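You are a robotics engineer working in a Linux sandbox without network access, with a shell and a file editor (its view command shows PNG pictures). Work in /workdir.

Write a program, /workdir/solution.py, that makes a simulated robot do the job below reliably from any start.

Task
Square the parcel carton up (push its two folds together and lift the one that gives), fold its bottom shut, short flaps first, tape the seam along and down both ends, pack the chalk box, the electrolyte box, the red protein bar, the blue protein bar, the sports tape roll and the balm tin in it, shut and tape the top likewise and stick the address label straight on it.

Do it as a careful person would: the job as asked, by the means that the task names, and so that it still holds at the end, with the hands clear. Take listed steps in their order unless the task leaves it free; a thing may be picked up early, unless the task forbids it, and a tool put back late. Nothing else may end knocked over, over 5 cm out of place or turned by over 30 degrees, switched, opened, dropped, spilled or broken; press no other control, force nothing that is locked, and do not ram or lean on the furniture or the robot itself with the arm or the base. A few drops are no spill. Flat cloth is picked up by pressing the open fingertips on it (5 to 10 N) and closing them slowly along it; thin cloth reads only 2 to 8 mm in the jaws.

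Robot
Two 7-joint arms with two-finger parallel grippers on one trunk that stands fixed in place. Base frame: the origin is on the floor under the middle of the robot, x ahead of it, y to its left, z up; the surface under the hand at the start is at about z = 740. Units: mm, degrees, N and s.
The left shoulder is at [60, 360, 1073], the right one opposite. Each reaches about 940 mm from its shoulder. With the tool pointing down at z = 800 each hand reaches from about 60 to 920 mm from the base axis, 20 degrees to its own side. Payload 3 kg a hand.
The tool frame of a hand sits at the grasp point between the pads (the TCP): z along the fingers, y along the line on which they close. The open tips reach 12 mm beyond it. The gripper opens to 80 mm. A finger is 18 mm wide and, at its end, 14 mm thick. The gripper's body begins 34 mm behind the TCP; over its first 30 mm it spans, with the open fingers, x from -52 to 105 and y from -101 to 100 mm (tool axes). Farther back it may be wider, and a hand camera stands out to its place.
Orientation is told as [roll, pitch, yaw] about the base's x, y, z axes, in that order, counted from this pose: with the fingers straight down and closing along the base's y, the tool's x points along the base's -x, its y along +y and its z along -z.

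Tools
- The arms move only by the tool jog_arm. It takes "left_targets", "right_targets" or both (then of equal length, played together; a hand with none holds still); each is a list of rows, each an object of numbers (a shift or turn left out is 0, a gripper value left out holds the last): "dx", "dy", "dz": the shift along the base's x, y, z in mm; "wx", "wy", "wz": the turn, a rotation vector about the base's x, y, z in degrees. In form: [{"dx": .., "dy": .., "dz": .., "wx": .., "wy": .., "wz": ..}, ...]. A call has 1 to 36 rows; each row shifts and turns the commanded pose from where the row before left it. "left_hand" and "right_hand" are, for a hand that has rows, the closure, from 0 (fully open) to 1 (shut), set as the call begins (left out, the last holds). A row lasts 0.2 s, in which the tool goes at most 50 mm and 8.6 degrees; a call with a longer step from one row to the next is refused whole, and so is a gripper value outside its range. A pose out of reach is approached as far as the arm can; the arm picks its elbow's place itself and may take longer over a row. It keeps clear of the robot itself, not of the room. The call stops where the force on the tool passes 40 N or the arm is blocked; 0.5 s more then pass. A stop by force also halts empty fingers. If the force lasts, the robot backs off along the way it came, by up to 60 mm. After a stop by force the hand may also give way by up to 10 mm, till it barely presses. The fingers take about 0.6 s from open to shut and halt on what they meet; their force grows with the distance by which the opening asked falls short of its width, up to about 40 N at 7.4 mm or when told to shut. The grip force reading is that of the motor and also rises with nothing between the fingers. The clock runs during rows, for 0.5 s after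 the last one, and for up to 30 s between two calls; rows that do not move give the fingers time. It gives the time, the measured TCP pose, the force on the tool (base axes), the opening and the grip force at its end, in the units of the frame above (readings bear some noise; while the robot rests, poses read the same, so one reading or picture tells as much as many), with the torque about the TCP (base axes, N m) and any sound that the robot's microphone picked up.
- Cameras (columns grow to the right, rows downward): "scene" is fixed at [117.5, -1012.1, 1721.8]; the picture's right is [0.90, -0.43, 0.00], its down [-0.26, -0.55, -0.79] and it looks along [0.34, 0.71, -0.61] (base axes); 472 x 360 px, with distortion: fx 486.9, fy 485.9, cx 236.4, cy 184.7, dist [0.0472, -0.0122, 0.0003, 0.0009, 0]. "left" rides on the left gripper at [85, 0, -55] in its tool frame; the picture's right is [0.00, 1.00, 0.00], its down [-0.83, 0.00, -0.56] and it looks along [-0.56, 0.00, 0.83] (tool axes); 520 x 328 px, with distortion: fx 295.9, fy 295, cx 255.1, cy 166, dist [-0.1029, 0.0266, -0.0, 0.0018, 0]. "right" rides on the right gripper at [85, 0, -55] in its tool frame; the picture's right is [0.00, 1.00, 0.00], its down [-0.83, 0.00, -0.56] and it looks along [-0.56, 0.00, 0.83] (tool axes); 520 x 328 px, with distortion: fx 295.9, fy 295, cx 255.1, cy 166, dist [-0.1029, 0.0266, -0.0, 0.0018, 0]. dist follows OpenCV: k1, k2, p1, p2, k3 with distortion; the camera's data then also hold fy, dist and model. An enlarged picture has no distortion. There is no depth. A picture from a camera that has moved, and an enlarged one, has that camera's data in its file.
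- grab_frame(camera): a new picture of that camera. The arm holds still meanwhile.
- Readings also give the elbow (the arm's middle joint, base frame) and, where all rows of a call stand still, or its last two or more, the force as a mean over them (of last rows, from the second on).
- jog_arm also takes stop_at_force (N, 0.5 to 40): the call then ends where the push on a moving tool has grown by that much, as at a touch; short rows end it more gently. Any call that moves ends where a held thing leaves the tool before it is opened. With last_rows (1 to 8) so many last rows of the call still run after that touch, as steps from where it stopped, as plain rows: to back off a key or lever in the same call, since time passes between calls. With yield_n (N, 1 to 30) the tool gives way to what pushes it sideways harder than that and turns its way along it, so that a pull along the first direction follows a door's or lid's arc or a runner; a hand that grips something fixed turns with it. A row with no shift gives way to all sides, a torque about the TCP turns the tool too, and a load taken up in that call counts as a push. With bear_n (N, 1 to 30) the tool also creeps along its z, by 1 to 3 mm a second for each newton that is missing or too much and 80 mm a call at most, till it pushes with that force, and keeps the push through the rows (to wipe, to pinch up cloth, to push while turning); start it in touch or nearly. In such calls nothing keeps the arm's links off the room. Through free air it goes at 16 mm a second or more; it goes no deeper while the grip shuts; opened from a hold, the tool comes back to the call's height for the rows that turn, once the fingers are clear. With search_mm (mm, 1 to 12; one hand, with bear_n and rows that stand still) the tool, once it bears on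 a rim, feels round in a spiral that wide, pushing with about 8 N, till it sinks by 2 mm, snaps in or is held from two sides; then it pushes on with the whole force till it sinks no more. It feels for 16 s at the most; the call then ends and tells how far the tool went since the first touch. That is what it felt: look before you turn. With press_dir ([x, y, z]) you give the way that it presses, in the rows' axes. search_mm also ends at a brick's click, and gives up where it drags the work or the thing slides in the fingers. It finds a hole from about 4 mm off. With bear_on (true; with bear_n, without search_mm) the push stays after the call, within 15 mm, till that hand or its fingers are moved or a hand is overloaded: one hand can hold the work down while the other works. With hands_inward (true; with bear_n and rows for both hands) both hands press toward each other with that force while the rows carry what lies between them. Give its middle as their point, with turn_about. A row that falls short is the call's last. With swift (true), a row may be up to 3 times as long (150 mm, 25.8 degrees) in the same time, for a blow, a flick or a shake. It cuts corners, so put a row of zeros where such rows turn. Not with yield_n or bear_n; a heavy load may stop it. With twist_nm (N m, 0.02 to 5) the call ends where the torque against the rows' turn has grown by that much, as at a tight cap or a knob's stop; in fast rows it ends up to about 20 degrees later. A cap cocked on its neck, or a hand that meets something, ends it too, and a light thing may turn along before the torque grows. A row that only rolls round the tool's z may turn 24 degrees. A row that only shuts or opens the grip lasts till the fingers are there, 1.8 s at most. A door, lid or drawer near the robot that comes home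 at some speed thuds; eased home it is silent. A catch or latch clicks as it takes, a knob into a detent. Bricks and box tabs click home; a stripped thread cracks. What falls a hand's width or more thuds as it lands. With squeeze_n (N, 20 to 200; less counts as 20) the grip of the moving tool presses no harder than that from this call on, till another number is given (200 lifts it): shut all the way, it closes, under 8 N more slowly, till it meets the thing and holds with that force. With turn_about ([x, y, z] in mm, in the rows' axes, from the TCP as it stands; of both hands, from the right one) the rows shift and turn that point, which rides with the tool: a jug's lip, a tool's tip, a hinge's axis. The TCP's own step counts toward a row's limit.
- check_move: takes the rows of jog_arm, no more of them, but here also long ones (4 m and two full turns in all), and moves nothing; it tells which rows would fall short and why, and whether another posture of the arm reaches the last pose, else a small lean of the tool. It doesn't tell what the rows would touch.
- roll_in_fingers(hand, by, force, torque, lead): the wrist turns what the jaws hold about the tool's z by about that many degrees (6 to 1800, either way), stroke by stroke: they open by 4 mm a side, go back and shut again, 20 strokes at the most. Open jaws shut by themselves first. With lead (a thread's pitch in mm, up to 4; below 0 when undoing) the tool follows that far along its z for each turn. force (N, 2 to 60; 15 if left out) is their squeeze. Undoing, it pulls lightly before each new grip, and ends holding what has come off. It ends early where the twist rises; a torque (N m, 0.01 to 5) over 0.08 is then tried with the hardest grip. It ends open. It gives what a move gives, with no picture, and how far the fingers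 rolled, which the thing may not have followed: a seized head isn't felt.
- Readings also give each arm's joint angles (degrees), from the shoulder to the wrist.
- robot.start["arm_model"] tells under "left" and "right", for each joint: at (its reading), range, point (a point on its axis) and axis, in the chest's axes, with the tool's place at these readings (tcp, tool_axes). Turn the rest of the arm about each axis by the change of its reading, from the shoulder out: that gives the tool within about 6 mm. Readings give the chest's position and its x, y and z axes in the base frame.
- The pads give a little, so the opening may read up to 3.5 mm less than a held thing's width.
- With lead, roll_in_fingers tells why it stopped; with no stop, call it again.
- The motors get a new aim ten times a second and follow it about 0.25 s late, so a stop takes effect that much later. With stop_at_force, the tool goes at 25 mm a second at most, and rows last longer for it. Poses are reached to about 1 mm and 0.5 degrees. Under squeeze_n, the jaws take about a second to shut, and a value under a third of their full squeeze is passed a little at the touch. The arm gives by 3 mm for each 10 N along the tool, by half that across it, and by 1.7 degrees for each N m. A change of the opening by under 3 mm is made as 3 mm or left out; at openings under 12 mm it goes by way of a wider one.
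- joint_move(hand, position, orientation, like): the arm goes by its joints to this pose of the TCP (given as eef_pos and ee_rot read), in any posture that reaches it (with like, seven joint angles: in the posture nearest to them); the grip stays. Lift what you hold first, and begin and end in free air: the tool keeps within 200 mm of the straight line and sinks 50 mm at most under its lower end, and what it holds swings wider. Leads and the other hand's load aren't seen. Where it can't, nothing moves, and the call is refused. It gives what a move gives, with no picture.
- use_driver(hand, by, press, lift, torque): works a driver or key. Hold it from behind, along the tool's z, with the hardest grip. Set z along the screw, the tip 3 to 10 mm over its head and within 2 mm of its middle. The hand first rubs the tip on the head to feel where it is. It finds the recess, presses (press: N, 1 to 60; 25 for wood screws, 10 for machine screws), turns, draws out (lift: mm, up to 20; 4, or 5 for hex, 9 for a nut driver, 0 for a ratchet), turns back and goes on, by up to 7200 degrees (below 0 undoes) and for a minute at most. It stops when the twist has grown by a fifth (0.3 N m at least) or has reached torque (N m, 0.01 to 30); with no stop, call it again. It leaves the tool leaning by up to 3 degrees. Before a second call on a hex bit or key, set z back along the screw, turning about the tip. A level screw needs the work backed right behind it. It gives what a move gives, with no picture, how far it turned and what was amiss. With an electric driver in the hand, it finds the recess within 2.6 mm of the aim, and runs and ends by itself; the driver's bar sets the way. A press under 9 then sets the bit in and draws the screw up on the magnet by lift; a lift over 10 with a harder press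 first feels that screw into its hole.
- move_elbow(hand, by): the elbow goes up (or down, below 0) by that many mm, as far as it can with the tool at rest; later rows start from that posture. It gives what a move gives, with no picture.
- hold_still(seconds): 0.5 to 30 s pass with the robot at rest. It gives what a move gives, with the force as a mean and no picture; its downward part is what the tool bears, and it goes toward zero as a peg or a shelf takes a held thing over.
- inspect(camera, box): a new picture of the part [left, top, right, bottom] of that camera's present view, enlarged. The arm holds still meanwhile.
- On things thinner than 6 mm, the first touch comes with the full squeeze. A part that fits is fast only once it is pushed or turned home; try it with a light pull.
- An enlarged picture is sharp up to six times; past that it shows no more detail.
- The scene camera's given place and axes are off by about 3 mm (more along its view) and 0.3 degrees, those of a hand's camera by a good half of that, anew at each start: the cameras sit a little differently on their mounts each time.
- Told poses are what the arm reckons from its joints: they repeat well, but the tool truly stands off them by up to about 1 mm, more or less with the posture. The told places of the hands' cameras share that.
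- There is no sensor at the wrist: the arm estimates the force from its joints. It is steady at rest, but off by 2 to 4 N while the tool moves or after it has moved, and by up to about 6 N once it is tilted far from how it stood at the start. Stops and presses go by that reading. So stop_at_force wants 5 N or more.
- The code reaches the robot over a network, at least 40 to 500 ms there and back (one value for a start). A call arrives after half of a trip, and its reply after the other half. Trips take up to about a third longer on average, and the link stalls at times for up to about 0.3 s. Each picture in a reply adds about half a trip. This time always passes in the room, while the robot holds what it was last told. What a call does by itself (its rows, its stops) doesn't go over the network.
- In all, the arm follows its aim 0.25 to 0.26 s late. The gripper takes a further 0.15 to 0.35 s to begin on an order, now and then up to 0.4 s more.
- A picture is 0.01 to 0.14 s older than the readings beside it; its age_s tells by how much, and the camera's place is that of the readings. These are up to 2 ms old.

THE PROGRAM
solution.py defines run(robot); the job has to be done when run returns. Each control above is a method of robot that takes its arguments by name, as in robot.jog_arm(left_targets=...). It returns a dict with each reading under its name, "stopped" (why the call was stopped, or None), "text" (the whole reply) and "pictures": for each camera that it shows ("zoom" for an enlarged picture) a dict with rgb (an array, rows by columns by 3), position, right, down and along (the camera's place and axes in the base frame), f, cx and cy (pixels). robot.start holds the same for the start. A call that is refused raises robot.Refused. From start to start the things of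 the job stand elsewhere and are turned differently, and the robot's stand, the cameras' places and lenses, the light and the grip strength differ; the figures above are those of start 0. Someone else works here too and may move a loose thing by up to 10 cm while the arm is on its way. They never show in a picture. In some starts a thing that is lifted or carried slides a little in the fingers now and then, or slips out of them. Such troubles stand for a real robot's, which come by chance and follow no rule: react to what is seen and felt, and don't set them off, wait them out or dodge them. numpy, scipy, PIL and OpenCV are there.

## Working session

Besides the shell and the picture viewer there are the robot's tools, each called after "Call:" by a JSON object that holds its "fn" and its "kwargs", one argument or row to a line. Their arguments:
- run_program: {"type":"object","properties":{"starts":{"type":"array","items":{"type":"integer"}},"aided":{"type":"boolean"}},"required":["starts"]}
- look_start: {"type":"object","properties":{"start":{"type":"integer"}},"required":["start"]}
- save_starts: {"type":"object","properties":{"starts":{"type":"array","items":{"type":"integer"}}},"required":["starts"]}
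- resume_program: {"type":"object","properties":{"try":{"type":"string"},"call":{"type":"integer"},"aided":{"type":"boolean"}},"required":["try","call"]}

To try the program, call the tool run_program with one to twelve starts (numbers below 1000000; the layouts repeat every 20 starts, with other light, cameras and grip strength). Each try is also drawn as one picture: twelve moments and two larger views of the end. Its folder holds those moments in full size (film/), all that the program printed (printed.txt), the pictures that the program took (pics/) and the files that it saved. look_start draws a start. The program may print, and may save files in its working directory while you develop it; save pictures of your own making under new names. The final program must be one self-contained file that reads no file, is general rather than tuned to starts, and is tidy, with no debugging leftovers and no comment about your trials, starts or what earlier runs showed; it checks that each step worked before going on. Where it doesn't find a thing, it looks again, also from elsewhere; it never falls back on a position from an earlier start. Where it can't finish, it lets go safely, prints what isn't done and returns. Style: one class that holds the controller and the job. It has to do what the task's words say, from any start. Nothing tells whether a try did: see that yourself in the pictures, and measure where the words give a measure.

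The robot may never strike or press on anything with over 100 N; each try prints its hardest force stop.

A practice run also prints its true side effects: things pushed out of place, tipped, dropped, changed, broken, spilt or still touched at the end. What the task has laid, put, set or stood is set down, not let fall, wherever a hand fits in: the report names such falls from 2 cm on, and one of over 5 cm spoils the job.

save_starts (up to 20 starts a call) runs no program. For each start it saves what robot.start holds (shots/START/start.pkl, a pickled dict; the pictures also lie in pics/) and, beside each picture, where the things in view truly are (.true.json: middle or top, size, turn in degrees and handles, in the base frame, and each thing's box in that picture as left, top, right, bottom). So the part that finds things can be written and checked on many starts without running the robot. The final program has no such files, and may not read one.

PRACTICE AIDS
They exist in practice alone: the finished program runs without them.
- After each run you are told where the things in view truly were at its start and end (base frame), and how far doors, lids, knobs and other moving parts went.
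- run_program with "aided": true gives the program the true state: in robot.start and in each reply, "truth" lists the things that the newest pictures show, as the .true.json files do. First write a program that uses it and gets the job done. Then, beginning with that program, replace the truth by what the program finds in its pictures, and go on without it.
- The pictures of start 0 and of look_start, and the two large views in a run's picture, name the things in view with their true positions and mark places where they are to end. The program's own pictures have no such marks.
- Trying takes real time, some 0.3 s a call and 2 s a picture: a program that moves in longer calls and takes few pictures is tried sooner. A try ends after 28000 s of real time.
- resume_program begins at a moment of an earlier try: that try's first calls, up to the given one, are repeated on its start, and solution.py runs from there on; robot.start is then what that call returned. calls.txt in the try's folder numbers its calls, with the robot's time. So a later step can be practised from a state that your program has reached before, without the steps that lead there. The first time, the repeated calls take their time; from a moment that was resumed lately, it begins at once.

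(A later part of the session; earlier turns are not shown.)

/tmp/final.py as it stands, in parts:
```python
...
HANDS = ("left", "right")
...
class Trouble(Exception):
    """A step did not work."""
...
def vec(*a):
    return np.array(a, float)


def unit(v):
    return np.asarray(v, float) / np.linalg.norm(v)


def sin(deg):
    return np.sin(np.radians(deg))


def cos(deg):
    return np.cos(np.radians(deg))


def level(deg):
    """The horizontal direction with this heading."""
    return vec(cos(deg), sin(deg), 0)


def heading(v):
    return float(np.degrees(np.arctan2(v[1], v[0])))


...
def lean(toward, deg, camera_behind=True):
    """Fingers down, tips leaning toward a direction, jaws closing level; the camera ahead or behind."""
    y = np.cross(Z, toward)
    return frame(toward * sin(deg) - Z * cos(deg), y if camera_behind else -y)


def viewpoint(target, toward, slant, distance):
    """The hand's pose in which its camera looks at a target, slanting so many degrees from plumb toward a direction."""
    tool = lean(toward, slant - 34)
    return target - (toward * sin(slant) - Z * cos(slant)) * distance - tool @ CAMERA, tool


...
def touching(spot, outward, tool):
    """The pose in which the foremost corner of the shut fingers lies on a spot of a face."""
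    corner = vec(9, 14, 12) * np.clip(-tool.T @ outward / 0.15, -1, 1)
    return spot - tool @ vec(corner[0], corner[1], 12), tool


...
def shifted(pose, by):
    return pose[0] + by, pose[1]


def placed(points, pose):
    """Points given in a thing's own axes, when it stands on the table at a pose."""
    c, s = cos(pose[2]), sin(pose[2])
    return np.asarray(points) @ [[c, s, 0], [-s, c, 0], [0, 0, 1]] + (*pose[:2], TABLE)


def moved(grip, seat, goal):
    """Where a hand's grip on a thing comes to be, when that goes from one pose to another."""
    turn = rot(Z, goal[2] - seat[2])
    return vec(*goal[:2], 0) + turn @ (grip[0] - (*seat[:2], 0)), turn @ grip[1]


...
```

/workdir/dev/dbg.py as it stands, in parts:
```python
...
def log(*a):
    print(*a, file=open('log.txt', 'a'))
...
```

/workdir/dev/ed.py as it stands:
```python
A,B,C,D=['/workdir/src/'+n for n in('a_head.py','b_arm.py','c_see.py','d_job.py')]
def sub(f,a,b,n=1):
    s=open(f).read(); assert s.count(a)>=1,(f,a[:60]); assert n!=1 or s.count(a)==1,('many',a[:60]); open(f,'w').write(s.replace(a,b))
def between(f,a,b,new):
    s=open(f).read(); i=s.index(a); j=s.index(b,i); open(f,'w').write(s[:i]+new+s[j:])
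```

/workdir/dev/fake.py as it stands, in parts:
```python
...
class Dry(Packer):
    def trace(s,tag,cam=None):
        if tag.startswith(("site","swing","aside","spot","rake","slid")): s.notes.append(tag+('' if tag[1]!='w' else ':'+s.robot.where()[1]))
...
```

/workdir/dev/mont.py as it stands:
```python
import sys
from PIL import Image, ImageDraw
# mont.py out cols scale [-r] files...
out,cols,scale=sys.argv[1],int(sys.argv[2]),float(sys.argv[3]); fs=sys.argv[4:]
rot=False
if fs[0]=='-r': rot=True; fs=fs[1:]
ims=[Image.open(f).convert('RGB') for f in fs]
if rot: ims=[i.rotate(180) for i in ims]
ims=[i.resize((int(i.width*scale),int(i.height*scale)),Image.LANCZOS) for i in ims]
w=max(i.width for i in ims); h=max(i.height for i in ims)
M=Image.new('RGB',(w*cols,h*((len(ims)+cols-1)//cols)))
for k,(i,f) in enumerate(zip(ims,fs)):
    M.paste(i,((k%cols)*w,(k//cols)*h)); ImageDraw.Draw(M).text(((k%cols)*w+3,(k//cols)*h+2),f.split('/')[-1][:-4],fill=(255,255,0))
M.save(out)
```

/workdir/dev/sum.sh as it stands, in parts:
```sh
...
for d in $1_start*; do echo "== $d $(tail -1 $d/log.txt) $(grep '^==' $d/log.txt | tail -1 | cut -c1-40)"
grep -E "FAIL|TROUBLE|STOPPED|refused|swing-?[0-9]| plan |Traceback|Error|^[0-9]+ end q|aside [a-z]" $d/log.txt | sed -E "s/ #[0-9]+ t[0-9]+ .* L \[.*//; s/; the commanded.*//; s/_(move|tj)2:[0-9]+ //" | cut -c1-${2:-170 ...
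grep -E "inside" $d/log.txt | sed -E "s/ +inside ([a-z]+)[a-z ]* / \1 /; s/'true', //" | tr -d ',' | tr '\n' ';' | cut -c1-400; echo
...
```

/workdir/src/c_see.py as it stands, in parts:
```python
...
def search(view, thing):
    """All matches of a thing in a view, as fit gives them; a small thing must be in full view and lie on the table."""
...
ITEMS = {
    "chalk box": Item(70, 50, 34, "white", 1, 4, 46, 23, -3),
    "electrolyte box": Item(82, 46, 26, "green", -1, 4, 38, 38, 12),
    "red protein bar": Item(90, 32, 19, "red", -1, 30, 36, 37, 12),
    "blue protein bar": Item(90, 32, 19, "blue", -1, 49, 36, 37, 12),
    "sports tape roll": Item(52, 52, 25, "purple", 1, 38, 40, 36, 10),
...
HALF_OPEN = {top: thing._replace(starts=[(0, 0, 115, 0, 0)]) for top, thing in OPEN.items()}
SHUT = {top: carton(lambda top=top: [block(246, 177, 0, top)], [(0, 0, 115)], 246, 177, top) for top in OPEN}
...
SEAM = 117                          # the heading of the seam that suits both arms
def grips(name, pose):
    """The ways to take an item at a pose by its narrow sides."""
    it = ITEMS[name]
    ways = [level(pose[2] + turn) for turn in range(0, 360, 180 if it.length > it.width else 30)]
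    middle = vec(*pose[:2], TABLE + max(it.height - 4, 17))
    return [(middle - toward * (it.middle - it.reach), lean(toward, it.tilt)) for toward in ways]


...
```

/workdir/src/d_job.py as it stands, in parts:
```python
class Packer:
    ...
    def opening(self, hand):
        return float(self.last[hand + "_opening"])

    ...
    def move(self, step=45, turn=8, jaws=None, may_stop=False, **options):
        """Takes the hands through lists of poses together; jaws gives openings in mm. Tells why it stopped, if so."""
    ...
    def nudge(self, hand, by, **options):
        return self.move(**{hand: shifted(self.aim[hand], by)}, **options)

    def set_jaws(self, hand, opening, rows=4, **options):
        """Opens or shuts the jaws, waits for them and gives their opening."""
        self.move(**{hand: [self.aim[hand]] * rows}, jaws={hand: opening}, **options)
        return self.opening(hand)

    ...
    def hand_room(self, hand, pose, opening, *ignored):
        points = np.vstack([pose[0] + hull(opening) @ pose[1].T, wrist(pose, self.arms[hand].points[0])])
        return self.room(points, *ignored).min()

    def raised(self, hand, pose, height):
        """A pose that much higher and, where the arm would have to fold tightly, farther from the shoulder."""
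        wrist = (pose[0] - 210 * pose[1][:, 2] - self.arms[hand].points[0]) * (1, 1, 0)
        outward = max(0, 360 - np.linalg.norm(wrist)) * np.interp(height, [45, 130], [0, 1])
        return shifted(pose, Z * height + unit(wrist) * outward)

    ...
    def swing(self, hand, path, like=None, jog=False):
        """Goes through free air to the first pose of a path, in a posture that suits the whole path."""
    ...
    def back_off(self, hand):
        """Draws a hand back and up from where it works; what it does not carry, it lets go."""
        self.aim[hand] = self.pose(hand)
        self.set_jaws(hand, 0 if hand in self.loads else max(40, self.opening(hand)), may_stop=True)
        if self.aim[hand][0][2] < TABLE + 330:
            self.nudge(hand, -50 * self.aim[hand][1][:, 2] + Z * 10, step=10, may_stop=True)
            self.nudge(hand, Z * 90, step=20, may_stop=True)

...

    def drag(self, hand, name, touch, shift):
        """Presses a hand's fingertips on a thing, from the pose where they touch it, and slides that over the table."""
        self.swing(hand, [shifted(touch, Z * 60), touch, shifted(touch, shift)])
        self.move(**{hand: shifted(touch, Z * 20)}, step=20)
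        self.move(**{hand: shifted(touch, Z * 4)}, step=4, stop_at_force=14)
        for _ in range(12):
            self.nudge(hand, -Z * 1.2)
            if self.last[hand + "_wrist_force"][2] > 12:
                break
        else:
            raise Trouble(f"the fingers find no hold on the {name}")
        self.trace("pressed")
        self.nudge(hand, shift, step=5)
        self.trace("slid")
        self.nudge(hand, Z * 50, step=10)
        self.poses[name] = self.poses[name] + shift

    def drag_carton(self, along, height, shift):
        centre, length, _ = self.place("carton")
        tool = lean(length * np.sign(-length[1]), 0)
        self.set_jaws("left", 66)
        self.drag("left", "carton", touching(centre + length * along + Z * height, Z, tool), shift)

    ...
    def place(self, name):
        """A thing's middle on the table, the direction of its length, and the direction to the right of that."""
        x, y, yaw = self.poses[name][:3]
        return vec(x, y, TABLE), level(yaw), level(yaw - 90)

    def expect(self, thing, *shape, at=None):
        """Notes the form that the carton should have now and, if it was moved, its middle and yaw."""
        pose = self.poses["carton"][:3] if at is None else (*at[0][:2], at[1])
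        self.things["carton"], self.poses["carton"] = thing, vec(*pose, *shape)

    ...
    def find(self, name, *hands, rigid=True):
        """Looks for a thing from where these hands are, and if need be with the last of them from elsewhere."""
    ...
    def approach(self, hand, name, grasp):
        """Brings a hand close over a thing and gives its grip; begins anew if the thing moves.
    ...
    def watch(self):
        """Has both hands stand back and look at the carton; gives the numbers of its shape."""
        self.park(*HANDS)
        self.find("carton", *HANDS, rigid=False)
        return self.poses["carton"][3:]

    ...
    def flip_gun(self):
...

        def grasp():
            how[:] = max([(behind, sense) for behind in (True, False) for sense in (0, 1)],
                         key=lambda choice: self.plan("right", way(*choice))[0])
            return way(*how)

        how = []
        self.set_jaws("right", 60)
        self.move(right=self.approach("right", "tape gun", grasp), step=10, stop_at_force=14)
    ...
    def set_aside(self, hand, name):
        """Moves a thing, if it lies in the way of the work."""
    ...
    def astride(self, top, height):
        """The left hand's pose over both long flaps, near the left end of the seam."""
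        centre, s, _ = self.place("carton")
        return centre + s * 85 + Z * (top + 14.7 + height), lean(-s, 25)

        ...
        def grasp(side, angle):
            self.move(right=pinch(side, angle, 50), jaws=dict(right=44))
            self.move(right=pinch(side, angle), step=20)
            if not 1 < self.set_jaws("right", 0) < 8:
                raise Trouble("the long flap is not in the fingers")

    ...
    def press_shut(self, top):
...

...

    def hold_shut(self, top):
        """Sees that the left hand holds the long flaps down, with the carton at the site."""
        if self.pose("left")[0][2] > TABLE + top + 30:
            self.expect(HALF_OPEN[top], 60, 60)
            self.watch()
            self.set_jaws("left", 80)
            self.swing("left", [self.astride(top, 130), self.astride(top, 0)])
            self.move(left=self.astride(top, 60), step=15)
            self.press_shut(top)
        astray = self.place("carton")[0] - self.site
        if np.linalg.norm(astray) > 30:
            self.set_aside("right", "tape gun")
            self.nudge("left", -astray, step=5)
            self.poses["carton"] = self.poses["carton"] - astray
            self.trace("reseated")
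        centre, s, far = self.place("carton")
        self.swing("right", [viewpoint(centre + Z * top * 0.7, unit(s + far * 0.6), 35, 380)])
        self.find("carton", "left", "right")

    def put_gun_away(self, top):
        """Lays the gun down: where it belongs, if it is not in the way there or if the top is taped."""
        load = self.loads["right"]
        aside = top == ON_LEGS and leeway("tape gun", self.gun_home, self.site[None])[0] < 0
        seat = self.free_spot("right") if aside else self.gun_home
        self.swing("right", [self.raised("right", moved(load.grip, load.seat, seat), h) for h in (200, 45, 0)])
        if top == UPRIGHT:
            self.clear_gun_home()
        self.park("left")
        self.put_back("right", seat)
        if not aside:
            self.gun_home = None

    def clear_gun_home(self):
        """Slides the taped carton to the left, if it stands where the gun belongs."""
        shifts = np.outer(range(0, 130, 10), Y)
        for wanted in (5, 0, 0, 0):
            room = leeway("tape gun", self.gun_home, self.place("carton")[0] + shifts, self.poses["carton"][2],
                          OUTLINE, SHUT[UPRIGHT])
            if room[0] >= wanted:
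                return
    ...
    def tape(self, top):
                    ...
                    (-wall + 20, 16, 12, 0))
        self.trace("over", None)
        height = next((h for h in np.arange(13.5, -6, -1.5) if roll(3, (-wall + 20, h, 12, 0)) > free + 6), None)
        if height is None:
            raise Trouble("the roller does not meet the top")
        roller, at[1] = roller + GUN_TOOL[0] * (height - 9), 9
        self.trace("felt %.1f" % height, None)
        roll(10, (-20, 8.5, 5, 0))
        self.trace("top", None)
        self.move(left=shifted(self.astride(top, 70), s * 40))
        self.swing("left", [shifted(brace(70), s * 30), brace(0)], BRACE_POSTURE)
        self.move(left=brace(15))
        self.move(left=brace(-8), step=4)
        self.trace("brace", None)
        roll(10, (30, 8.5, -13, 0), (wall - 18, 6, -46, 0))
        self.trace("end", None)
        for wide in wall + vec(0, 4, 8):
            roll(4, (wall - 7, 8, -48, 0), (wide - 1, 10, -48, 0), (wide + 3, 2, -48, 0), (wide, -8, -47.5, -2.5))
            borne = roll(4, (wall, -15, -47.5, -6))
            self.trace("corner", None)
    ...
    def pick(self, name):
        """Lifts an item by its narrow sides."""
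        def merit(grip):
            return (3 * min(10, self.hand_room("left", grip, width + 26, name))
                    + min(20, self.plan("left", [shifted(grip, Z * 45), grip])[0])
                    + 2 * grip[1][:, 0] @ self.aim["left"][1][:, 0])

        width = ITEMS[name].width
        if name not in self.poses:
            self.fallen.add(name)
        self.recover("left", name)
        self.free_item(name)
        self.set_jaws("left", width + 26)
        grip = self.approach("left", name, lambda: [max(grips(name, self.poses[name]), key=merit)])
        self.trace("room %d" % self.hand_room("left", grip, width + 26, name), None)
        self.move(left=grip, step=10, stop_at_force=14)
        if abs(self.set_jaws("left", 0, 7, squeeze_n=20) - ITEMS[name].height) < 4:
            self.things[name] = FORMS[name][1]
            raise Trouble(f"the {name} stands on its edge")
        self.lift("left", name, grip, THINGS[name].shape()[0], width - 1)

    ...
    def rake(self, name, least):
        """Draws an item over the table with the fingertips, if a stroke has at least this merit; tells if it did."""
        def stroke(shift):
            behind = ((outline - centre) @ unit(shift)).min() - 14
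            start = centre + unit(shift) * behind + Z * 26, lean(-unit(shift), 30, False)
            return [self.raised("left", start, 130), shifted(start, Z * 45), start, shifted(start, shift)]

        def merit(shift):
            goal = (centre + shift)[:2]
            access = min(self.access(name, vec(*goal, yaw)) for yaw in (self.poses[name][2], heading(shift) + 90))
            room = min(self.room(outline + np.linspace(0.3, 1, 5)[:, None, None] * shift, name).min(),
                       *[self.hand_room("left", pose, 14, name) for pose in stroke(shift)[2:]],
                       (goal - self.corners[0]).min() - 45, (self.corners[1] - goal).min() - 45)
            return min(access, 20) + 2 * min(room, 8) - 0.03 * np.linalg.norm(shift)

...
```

```bash
cd /workdir/runs; awk '/== fold the bottom/{p=1} p' 096_start175/log.txt | head -12 | cut -c1-200; echo; awk '/== fold the bottom/{p=1} p' 096_start135/log.txt | head -13 | cut -c1-200; ls 096_start175 | grep -E "^t0(4|5|6)|^s0(4|5)[0-9]_" | tr '\n' ' '; cd 096_start175; python3 ../../dev/mont.py /tmp/m.png 3 1 t048* t049* t050* t051* t058* t062*
```

```text
== fold the bottom shut step 4 #129 t246
42   see OPEN189 q0.99 [531, -46, 118, 0, 0, 1, 4] err 2.3 -0.0 1.0 
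43   see OPEN189 q0.98 [531, -48, 116, 0, 0, 1, 4] err 2.3 -2.5 -0.7 
44 short #145 t267 [452, -87, 876] -63.0 90 lbf=120 rbf=120 L [4,-7,6] o0.0 m41 R [-1,8,5] o0.0 m61
45 shortoff #148 t290 [452, -87, 876] -63.0 90 lbf=73 rbf=73 L [1,-3,-1] o0.0 m26 R [1,1,-1] o0.0 m74
46   see HALF189 q0.97 [532, -47, 118, -2, 1] err 2.5 1.6 1.0 
47   see HALF189 q0.89 [529, -50, 117, -2, 1] err -0.8 -1.0 0.1 
48 hold #169 t319 [449, -88, 876] -63.0 90  L [1,-2,1] o79.8 m70 R [0,0,0] o3.5 m47
49 f1 #178 t349 [450, -88, 876] -63.0 90 fbf=38 rbf=84 L [0,0,-1] o80.0 m38 R [1,3,1] o30.4 m45
50 f2 #187 t368 [444, -103, 876] -58.0 90 fbf=54 kbf=44 L [5,2,10] o78.4 m34 R [-7,-3,4] o3.7 m63
51 shut #193 t378 [437, -109, 876] -57.0 90 kbf=77 L [1,2,20] o63.9 m34 R [0,1,-2] o29.7 m73
== tape the bottom step 5 #193 t378

== fold the bottom shut step 4 #129 t257
42   see OPEN189 q0.99 [530, -47, 118, -1, 0, 1, 7] err 0.7 -0.8 1.0 
43   see OPEN189 q0.98 [530, -49, 117, -1, 0, 1, 7] err 0.6 -3.1 0.3 
44 short #145 t279 [452, -90, 876] -63.0 90 lbf=120 rbf=118 L [6,-7,6] o0.0 m41 R [-2,4,6] o0.0 m62
45 shortoff #148 t303 [451, -87, 876] -62.0 90 lbf=73 rbf=72 L [0,2,-2] o0.0 m25 R [-1,-2,0] o0.0 m75
46   see HALF189 q0.98 [529, -45, 118, -2, 1] err 1.0 1.5 0.8 
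47   see HALF189 q0.89 [527, -47, 118, -2, 1] err -1.9 0.0 0.4 
48 hold #169 t332 [450, -87, 876] -63.0 90 lbf=93 L [0,0,4] o79.3 m68 R [-2,-4,2] o3.4 m48
49 f1 #178 t362 [450, -87, 876] -63.0 90 fbf=38 lbf=87 rbf=85 L [0,2,0] o79.6 m37 R [-2,-4,2] o30.4 m45
50 f2 #187 t382 [452, -90, 876] -62.0 90 fbf=46 kbf=45 lbf=87 rbf=87 L [3,2,7] o80.1 m33 R [-1,-4,1] o3.4 m63
51 shut #193 t391 [451, -90, 876] -63.0 90  L [0,1,14] o64.7 m33 R [0,-4,1] o30.4 m73
== tape the bottom step 5 #193 t391
53   see SHUT189 q0.98 [528, -52, 117] err -0.5 -2.3 -0.2 
s040_carton.png s042_carton.png s043_carton.png s046_carton.png s047_carton.png s053_carton.png s054_tape.png s055_tape.png t044_short.json t044_short.png t045_shortoff.json t045_shortoff.png t048_hold.json t048_hold.png t049_f1.json t049_f1.png t050_f2.json t050_f2.png t051_shut.json t051_shut.png t057_inhand.json t057_inhand.png t064_trouble.json t064_trouble.png t066_reseated.json t066_reseated.png Traceback (most recent call last):
  File "/workdir/runs/096_start175/../../dev/mont.py", line 7, in <module>
    ims=[Image.open(f).convert('RGB') for f in fs]
         ~~~~~~~~~~^^^
    raise UnidentifiedImageError(msg)
PIL.UnidentifiedImageError: cannot identify image file 't048_hold.json'
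```

View /tmp/m.png

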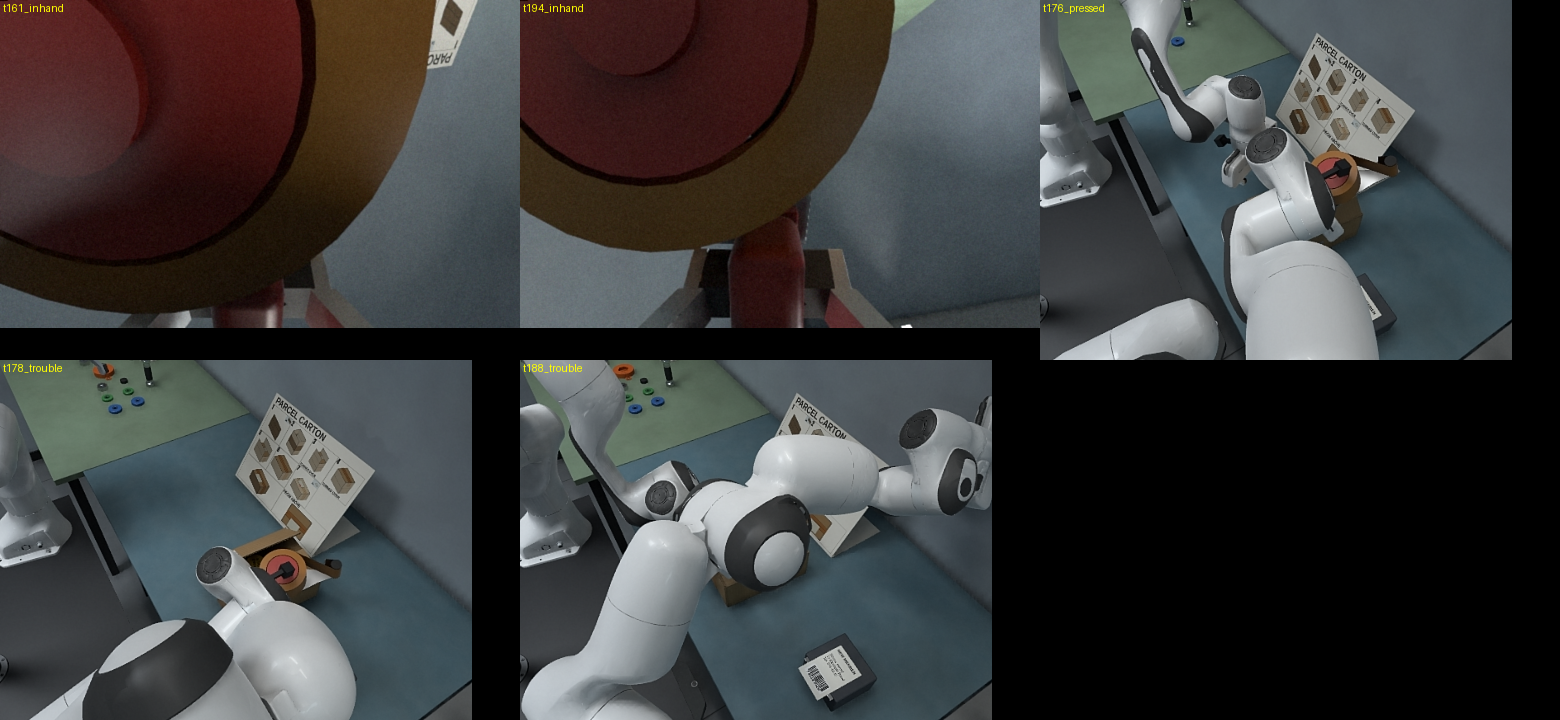

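```bash
cd /workdir/runs/096_start175; python3 ../../dev/mont.py /tmp/m175.png 3 1 t049*png t050*png t051*png; cd ..; echo "f1 -> f2 -> shut in all recent runs"; for f in 09[0-26]_start*/log.txt 094_start1[46]*/log.txt; do grep -E "^[0-9]+ (f1|f2|shut) " $f | python3 -c "
import sys,re
L=sys.stdin.read().splitlines(); out=[]
for k in range(0,len(L)-2,3):
    p=[re.search(r't\d+ \[(-?\d+), (-?\d+), \d+\] (-?[\d.]+)',l) for l in L[k:k+3]]
    if p[0] and p[2]: out.append('%d,%d,%d'%tuple(float(p[2].group(i))-float(p[0].group(i)) for i in (1,2,3))+re.sub(r'.* L (\[.*?\]).* R (\[.*?\]).*',r'\1',L[k+1]))
print('$f'[9:-8],*out,end=' | ')"; done
```

```text
f1 -> f2 -> shut in all recent runs
122 1,-2,0[0,-2,1] 0,-1,1[3,1,5] | 125 0,-2,-1[1,1,2] | 127 1,-2,0[1,-1,4] 0,1,0[0,-2,6] | 128 1,-2,0[2,1,5] | 129 0,-1,0[0,-4,3] 0,0,0[-1,-2,5] | 130 1,-1,-1[2,0,6] 0,0,0[1,0,5] | 131 1,-2,0[1,-1,7] | 134 1,-1,1[1,-1,6] 1,1,0[1,0,5] | 135 2,-1,0[-1,2,5] | 138 2,-3,0[1,1,5] -1,1,0[1,-2,4] | 139 2,-1,0[2,-1,8] 1,0,0[0,2,8] | 140 2,-1,0[-1,0,8] -1,0,0[-3,-1,6] | 141 3,-2,0[2,2,8] 1,1,1[2,-1,7] | 143 1,0,0[1,1,6] -1,1,1[1,0,6] | 145 2,-2,0[0,-1,3] 0,0,0[-1,0,4] | 146 2,-4,1[-2,-1,5] 0,0,0[-2,0,5] | 147 0,-2,0[-1,0,5] | 148 2,-3,0[0,0,4] -1,-1,0[2,0,5] | 149 0,-1,0[0,1,5] | 151 0,-3,1[0,0,0] -1,0,0[0,-1,4] | 153 1,-1,0[1,0,8] -2,-1,0[-1,-1,1] | 154 1,-1,0[0,1,5] 0,0,1[0,-1,4] | 155 1,-2,-1[4,1,8] 1,0,0[4,3,7] | 10 | 143 1,0,0[1,1,5] -1,-1,0[1,1,6] | 147 1,-2,0[0,0,4] 0,0,0[0,2,6] | 149 2,-2,0[0,1,6] 0,-1,1[0,1,4] | 153 1,-2,0[2,0,7] -1,0,0[0,-1,5] | 156 1,-4,0[2,1,6] -1,0,1[1,1,4] | 159 1,-4,0[0,1,2] 0,0,0[0,2,6] | 18 | 2 | 5 | 8 | 111 1,-1,0[-3,-2,5] -1,1,1[1,-1,6] | 135 1,-3,0[3,2,7] | 167 2,0,0[0,0,8] 0,0,0[1,0,6] | 172 2,-1,0[1,0,6] -1,-1,0[2,-1,8] | 173 0,-2,0[0,-3,4] 0,1,1[1,-1,4] | 174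 0,-3,0[0,1,4] -1,-1,0[0,3,5] | 175 -13,-21,6[5,2,10] | 176 1,-1,0[-1,2,5] -1,0,0[-2,1,2] | 177 2,-1,0[0,0,5] 0,-1,0[-1,0,4] | 178 1,-1,0[-1,1,3] 0,0,1[-2,0,5] | 179 1,-2,0[-3,-1,2] 0,1,0[-3,1,3] | 42 2,-6,1[-1,-1,1] | 149 2,-2,0[1,2,7] -1,0,0[-2,1,3] | 166 2,-5,0[1,1,8] 1,0,0[1,0,8] | 167 2,-2,0[0,1,6] -1,0,1[2,-2,9] | 169 2,-1,-1[0,2,5] 0,0,1[-1,1,3] | 
```

View /tmp/m175.png

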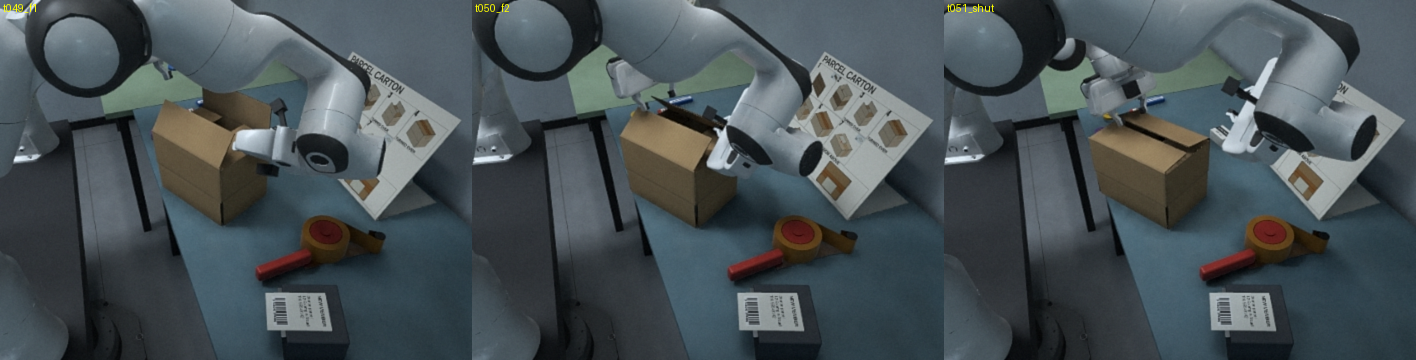

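```bash
cd /workdir/runs; grep -E "site|aside" 096_start135/log.txt | cut -c1-100; awk '/== pack the chalk/{p=1} p' 096_start135/log.txt | sed -E 's/; the commanded.*//; s/_(move|tj)2:[0-9]+ //' | cut -c1-200 | head -48; ls 096_start135 | grep -E "^[ts]0(7[6-9]|8|9).*png" | tr '\n' ' '
```

```text
12 site [530. -45.] room 102 reach 0 #10 t9  L [-1,-2,2] o80.1 m37 R [0,-1,-1] o80.1 m58
21 aside red protein bar [580. 360.  91.] #32 t56 [551, -26, 742] -58.0 0  L [0,0,-1] o60.6 m41 R [0
== pack the chalk box step 8 #307 t591
84   see chalk box q0.91 [802, 105, 100] err -0.6 -1.5 -0.4 
85   see chalk box q0.95 [802, 107, 100] err -0.9 0.1 0.3 
86   see chalk box q0.83 [803, 106, 100] err -0.4 -1.3 -0.3 
87 room 6 #317 t607  L [0,1,1] o76.2 m36 R [-2,-1,1] o48.9 m41
      plan left room 5 [ 554.  -35. 1070.]
   STOPPED #322 joint_move stopped (left hand): the held thing left the tool
TROUBLE pack:1651 put_in:1755 swing:795 Trouble('stopped (left hand): the held thing left the tool
88 trouble #323 t620 [610, -8, 792] -63.0 90  L [-1,1,1] o34.6 m53 R [-1,-1,3] o48.9 m41 thud
     left [705, 33, 1001] [24, 36, 4, 76, -2, 69, -4]
     right [418, -346, 1232] [11, -40, -11, 133, 6, 81, -69]
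89   inside chalk box 0.0000 ('true', -31, 205, 17, 28, 0)
      forms 0.91 0.83 ([730.0, 21.0, 757.0], -34.0, 0)
90   see chalk box q0.91 [729, 20, -34] err -1.3 -0.9 0.4 
91   see chalk box q0.92 [728, 20, -34] err -1.7 -1.0 0.2 
92   see chalk box q0.90 [730, 21, -33] err -0.2 -0.4 0.7 
93 rake [40. 69.  0.] merit 32 plan 11 #344 t657  L [0,0,1] o15.1 m46 R [0,-1,0] o48.9 m41
94   see chalk box q0.92 [769, 90, -30] err -0.5 -1.2 -0.2 
95   see chalk box q0.86 [768, 91, -30] err -0.9 -0.2 -0.0 
96   see chalk box q0.85 [769, 90, -30] err -0.3 -0.5 -0.4 
97 room 10 #359 t683  L [-1,1,0] o76.4 m36 R [1,-1,0] o48.9 m41
   STOPPED #361 jog_arm stopped in row 1 (left hand): the force on the tool passed its limit at 40 N (the readings are from after the stop)
TROUBLE pack:1649 pick:1696 set_jaws:715 Trouble('stopped in row 1 (left hand): the force on the tool passed its limit at 40 N (the readings are from after the stop)
98 trouble #362 t688 [610, -8, 792] -63.0 90  L [-1,0,0] o49.9 m32 R [0,-1,0] o48.9 m41
     left [749, 103, 769] [-6, 67, 40, 70, -44, 60, 10]
     right [422, -346, 1231] [11, -39, -11, 133, 6, 81, -69]
99   inside chalk box 0.1256 ('true', 0, 40, 337, 0, 29)
== pack the electrolyte box step 9 #372 t705
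101   see electrolyte box q0.94 [590, 250, 12] err -1.5 -1.5 0.3 
102   see red protein bar q0.93 [578, 355, 92]  
103   see sports tape roll q0.82 [439, 265, 0]  
104   see balm tin q0.18 [505, 368, 0]  FAIL
105   see electrolyte box q0.98 [604, 255, 12] err -0.7 -1.9 -0.5 
106   see electrolyte box q0.99 [603, 255, 12] err -2.5 -2.0 -0.2 
107   see electrolyte box q0.97 [605, 255, 12] err -0.3 -1.6 -0.2 
108 room 6 #385 t724  L [0,1,0] o71.8 m42 R [2,0,0] o48.9 m41 thud, thud, thud
      plan left room 3 [ 500.  -63. 1070.]
109   see OPEN105 q0.97 [533, -44, 117, -1, 2, 3, 4] err 0.4 2.9 0.4 
110 in False -0.7 #399 t754 [611, -7, 792] -63.0 90  L [-1,1,0] o45.0 m59 R [2,-2,0] o48.9 m41
111   inside electrolyte box 0.0212 ('true', 0, -38, 17, 0, 0)
== pack the red protein bar step 10 #405 t767
113   see red protein bar q0.91 [579, 355, 92] err -1.4 -1.9 -0.4 
114   see balm tin q0.31 [498, 370, 0]  FAIL
115   see blue protein bar q0.89 [661, 426, 187]  
116   see sports tape roll q0.00 [437, 216, 0]  FAIL
117   see red protein bar q0.99 [579, 361, 92] err -0.7 3.8 -0.4 
118   see red protein bar q0.92 [580, 358, 92] err -0.3 1.2 -0.2 
119 room 12 #415 t785  L [-1,0,2] o58.0 m43 R [-1,-1,0] o48.9 m41
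s077_carton.png s078_carton.png s082_carton.png s084_chalk.png s085_chalk.png s086_chalk.png s089_inside.png s090_chalk.png s091_chalk.png s092_chalk.png s094_chalk.png s095_chalk.png s096_chalk.png s099_inside.png t076_lies.png t079_left.png t080_turned.png t081_stands.png t088_trouble.png t098_trouble.png 
```

```bash
cd /workdir/runs; python3 - <<'EOF'
import glob,re,numpy as np
R=[]
for f in sorted(glob.glob('09[0-246]_start*/log.txt')):
    last=None; site=None; want=False
    for l in open(f):
        m=re.search(r'site \[ ?(-?\d+)\. +(-?\d+)\.\]',l)
        if m: site=np.array([float(m[1]),float(m[2])])
        m=re.search(r'see (HALF|SHUT)(\d+) q([\d.]+) \[(.*?)\] ?(err (\S+) (\S+) (\S+))?',l)
        if not m: continue
        p=np.array(eval(m[4]),float)
        if m[1]=='HALF': last=p; want=True
        elif want:
            want=False; d=lambda a:np.array([np.cos(np.radians(a)),np.sin(np.radians(a))])
            off=(last[:2]+85*d(last[2])-p[:2])@d(p[2]-90)
            R.append((f[:-8],int(m[2]),float(m[3]),round(off),*(p[:2]-site).astype(int).tolist(),int(p[2]-117),*[float(x) if x else 0 for x in (m[6],m[7],m[8])]))
A=np.array([r[1:] for r in R],float)
for top in (189,105):
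    a=A[A[:,0]==top]; print(top,len(a)); print(np.round(np.nanpercentile(a[:,1:],[0,5,50,95,100],axis=0),2))
print([r for r in R if abs(r[3])>6 or np.hypot(r[4],r[5])>14 or abs(r[6])>3])
EOF
grep -hE "^[0-9]+ (wall|up|over|felt|top|brace|end|corner|down|cut|away) " 09[0-246]_start*/log.txt | grep -v "end q" | sed -E 's/^[0-9]+ ([a-z]+) .* R \[.*\] o([0-9.]+) m(-?[0-9]+).*/\1 \2 \3/' | python3 -c "
import sys,collections,numpy as np
D=collections.defaultdict(list)
for l in sys.stdin:
    a=l.split(); D[a[0]].append((float(a[1]),float(a[2])))
for k,v in D.items(): v=np.array(v); print(k,len(v),np.sort(v[:,0])[-6:],np.sort(v[:,1])[:8])"
```

```text
189 52
[[ 8.500e-01 -1.040e+02 -2.630e+02 -2.000e+01 -2.700e+01 -1.800e+00
  -4.010e+01 -1.800e+00]
 [ 9.700e-01 -4.900e+00 -1.195e+01 -9.450e+00 -2.000e+00 -7.400e-01
  -2.340e+00 -1.300e+00]
 [ 9.800e-01 -1.000e+00 -1.000e+00 -6.000e+00  0.000e+00  5.000e-01
  -1.450e+00 -7.000e-01]
 [ 9.900e-01  2.000e+00  2.740e+01  2.450e+00  2.300e+01  2.490e+00
   3.120e+00  2.400e-01]
 [ 9.900e-01  1.330e+02  5.900e+01  4.800e+01  5.300e+01  1.750e+01
   3.500e+00  8.000e+01]]
105 43
[[  0.98 -99.    -2.   -11.    -3.    -0.6   -4.5   -1.6 ]
 [  0.98  -3.    -0.8   -8.9   -2.    -0.6   -2.09  -1.5 ]
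 [  0.99  -1.    10.    -5.     0.     0.7   -1.3   -0.8 ]
 [  0.99   2.    20.8   38.4    2.9    1.5   -0.21   0.  ]
 [  0.99   2.    36.    43.    59.     1.8    0.2    0.4 ]]
[('090_start122', 105, 0.99, -1, 18, -4, 0, -0.3, -1.0, -0.3), ('090_start127', 105, 0.99, -2, 19, 0, -2, 0.9, -0.7, -1.5), ('090_start129', 105, 0.99, -2, 17, -3, -1, 1.1, -0.7, -1.1), ('090_start134', 105, 0.98, -1, 17, -3, -3, -0.0, -4.5, -1.6), ('090_start134', 105, 0.98, 1, 15, 1, -2, 0.1, -4.5, -1.5), ('090_start138', 105, 0.99, 2, 17, 0, 0, 1.1, -1.7, -0.7), ('091_start146', 105, 0.98, 1, 36, 6, 2, 0.3, -1.1, -0.0), ('091_start147', 189, 0.99, 2, 56, -8, 23, 2.3, -1.1, -0.7), ('091_start147', 189, 0.99, 1, 57, -7, 23, 1.7, -1.3, -0.7), ('091_start147', 189, 0.99, 1, 59, -5, 23, 2.1, -1.7, -0.6), ('091_start148', 105, 0.99, 0, 17, 0, -2, 1.0, -0.3, -1.1), ('091_start151', 105, 0.99, 1, 21, -4, -1, 1.2, -1.3, 0.3), ('091_start153', 105, 0.99, 2, 35, 2, 3, 1.4, -1.7, -0.1), ('091_start154', 105, 0.99, 0, 17, -5, 0, 0.3, -2.1, 0.0), ('092_start147', 105, 0.99, -1, 10, 42, -1, 1.3, -1.6, -0.9), ('092_start147', 105, 0.99, -1, 10, 42, -1, 1.3, -1.4, -1.1), ('092_start147', 105, 0.99, -1, 12, 43, -1, 1.7, -1.5, -0.4), ('092_start149', 105, 0.99, -3, 16, -6, 0, 1.5, -0.2, -1.2), ('092_start153', 105, 0.99, 0, 16, -6, 1, 1.4, -2.0, -0.7), ('094_start149', 105, 0.99, -1, 19, -2, 0, 1.3, -0.1, -1.4), ('094_start167', 105, 0.99, -99, -2, -5, 59, -0.6, -1.9, -0.4), ('094_start167', 105, 0.99, -1, -1, -2, 59, 1.8, 0.2, -0.2), ('094_start169', 105, 0.99, 0, 13, -7, 0, 0.2, -1.7, -1.0), ('096_start175', 189, 0.96, 34, -18, -20, 8, 1.1, -2.2, 2.0), ('096_start175', 189, 0.85, -104, -240, 48, -27, 7.7, 3.4, -0.0), ('096_start175', 189, 0.88, 133, -263, 4, 53, 17.5, -40.1, 80.0)]
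wall 89 [23.4 23.5 23.5 23.7 23.8 24.5] [ 8. 10. 10. 11. 11. 11. 12. 12.]
up 86 [24.7 24.8 24.8 24.8 24.8 25.9] [14. 15. 16. 16. 16. 16. 16. 16.]
over 119 [22.1 22.1 22.1 22.1 22.1 23. ] [14. 19. 20. 20. 20. 20. 20. 20.]
felt 86 [22.1 22.1 22.1 22.1 22.1 23. ] [13. 18. 19. 19. 19. 19. 19. 19.]
top 85 [22.1 22.1 22.2 22.2 22.4 35.2] [ 3. 14. 15. 16. 18. 18. 18. 19.]
brace 85 [22.1 22.1 22.2 22.2 22.3 22.4] [ 2. 15. 15. 15. 18. 18. 18. 18.]
end 81 [22.4 22.4 22.4 22.4 22.4 22.6] [ 0. 29. 29. 30. 30. 32. 33. 33.]
corner 79 [23.6 23.7 23.7 23.8 23.9 23.9] [27. 28. 29. 29. 31. 32. 32. 32.]
down 79 [28.5 28.7 28.8 28.9 28.9 28.9] [25. 26. 26. 27. 29. 29. 30. 30.]
cut 79 [26.5 26.5 26.6 26.6 26.6 27.1] [23. 24. 25. 25. 25. 26. 26. 27.]
away 79 [22.2 22.4 22.4 22.4 22.4 25.2] [23. 25. 25. 26. 26. 26. 26. 27.]
```

```bash
cd /workdir && cat > /tmp/e3.py <<'EOF'
exec(open('/workdir/dev/ed.py').read())
sub(D,'''        self.set_jaws(hand, 0 if hand in self.loads else max(40, self.opening(hand)), may_stop=True)
''','''        if hand in self.loads:
            self.set_jaws(hand, 0, may_stop=True)
        else:
            self.set_jaws(hand, max(40, self.opening(hand) + 16), squeeze_n=200, may_stop=True)
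''')
between(D,'''    def drag(self, hand, name''','''    def drag_carton''','''    def bear_on(self, hand, touch, goal):
        """Presses a hand's fingertips on a thing, from the pose where they touch it, to slide that toward a goal."""
        self.swing(hand, [shifted(touch, Z * 60), touch, goal])
        self.move(**{hand: shifted(touch, Z * 20)}, stop_at_force=14)
        self.move(**{hand: shifted(touch, Z * 4)}, step=4, stop_at_force=14)
        for _ in range(12):
            self.nudge(hand, -Z * 1.2)
            if self.last[hand + "_wrist_force"][2] > 12:
                return self.trace("pressed")
        raise Trouble("the fingertips find no hold")

    def drag(self, hand, name, touch, shift):
        self.bear_on(hand, touch, shifted(touch, shift))
        self.nudge(hand, shift, step=5)
        self.trace("slid")
        self.nudge(hand, Z * 50, step=10)
        self.poses[name] = self.poses[name] + shift

''')
sub(D,'''                return self.trace("pressed")''','''                self.trace("pressed")
                return''')
between(D,'''    def hold_shut(self, top)''','''    def put_gun_away''','''    def hold_shut(self, top):
        """Sees that the left hand holds both long flaps down, with the carton at the site."""
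        for _ in range(4):
            if not self.is_held(top):
                self.back_off("left")
                self.expect(HALF_OPEN[top], 60, 60)
                self.watch()
                self.set_jaws("left", 80)
                self.swing("left", [self.astride(top, 130), self.astride(top, 0)])
                self.move(left=self.astride(top, 60), step=15)
                self.press_shut(top)
                self.trace("again")
            centre, s, far = self.place("carton")
            self.swing("right", [viewpoint(centre + Z * top * 0.7, unit(s + far * 0.6), 35, 380)])
            self.find("carton", "left", "right")
            if self.is_held(top):
                if np.linalg.norm(self.place("carton")[0] - self.site) < 30 and abs(self.poses["carton"][2] - SEAM) < 5:
                    return
                self.reseat(top)
        raise Trouble("it does not come to stand shut at the site")

    def is_held(self, top):
        _, s, far = self.place("carton")
        off = self.pose("left")[0] - self.astride(top, 0)[0]
        return abs(off @ far) < 10 and abs(off @ s) < 15 and off[2] < 10

    def reseat(self, top):
        """Slides the shut carton back to the site under the fingertips of both hands."""
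        self.set_aside("right", "tape gun")
        pose, goal = self.poses["carton"], vec(*self.site[:2], SEAM)
        touch = touching(placed((-85, 0, top), pose), Z, lean(level(pose[2]), 8))
        self.set_jaws("right", 66)
        self.bear_on("right", touch, moved(touch, pose, goal))
        self.move(**{h: [moved(self.aim[h], pose, at) for at in np.linspace(pose, goal, 8)] for h in HANDS}, step=5)
        self.poses["carton"] = goal
        self.trace("reseated")
        self.nudge("right", Z * 80, step=10)

''')
sub(D,'''        self.trace("top", None)
''','''        self.trace("top", None)
        if self.opening("right") > 25:
            raise Trouble("the roller has caught on something")
''')
# pick / rake
sub(D,'''        grip = self.approach("left", name, lambda: [max(grips(name, self.poses[name]), key=merit)])
''','''        grip = self.approach("left", name, grasp)
''')
sub(D,'''        width = ITEMS[name].width
        if name not in self.poses:''','''        def grasp():
            if self.access(name, self.poses[name]) < -12:
                raise Trouble(f"the hand has no room at the {name}")
            return [max(grips(name, self.poses[name]), key=merit)]

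        width = ITEMS[name].width
        if name not in self.poses:''')
between(D,'''        def stroke(shift):''','''            return min(access, 20)''','''        def stroke(shift, turn, tilt, camera_behind):
            behind = ((outline - centre) @ unit(shift)).min() - 14 - 12 * abs(sin(turn))
            start = centre + unit(shift) * behind + Z * 26, lean(level(heading(shift) + turn), tilt, camera_behind)
            return [self.raised("left", start, 130), shifted(start, Z * 45), start, shifted(start, shift)]

        def merit(shift):
            goal = (centre + shift)[:2]
            access = min(self.access(name, vec(*goal, yaw)) for yaw in (self.poses[name][2], heading(shift) + 90))
            room = min(self.room(outline + np.linspace(0.3, 1, 5)[:, None, None] * shift, name).min(),
                       *[self.hand_room("left", pose, 14, name) for pose in stroke(shift)[2:]],
                       (goal - self.corners[0]).min() - 45, (self.corners[1] - goal).min() - 45)
''')
EOF
python3 /tmp/e3.py; grep -n "def rake" -A36 src/d_job.py | tail -22
```

```text
1161-        self.set_jaws("left", 14)
1162-        for centre, _, _ in self.sightings(name, "left"):
1163-            outline = placed(np.vstack([THINGS[name].shape()[0] * (k, 1, 1) for k in (0, 0.5, 1)]), self.poses[name])
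1164-            shifts = sorted((level(a) * d for a in range(0, 360, 15) for d in range(40, 181, 20)), key=merit)
1165-            shift = max(shifts[-16:], key=lambda by: merit(by) + 3 * min(10, self.plan("left", stroke(by))[0]))
1166-            if merit(shift) < least:
1167-                return False
1168-            self.swing("left", stroke(shift))
1169-        self.trace("rake %s merit %d plan %d" % (shift.round(), merit(shift), self.plan("left", stroke(shift))[0]), None)
1170-        self.move(left=stroke(shift)[1])
1171-        self.move(left=stroke(shift)[2], step=8, stop_at_force=12)
1172-        self.move(left=stroke(shift)[3], step=8, stop_at_force=12, may_stop=True)
1173-        self.nudge("left", Z * 60 - unit(shift) * 8, step=20)
1174-        self.move(left=self.raised("left", self.aim["left"], 130))
1175-        self.poses[name] = self.poses[name] + shift
1176-        return True
1177-
1178-    def put_in(self, name):
1179-        """Sets the item in the left hand down on its pile."""
1180-        it = ITEMS[name]
1181-
1182-        def at(height, inward=0):
```

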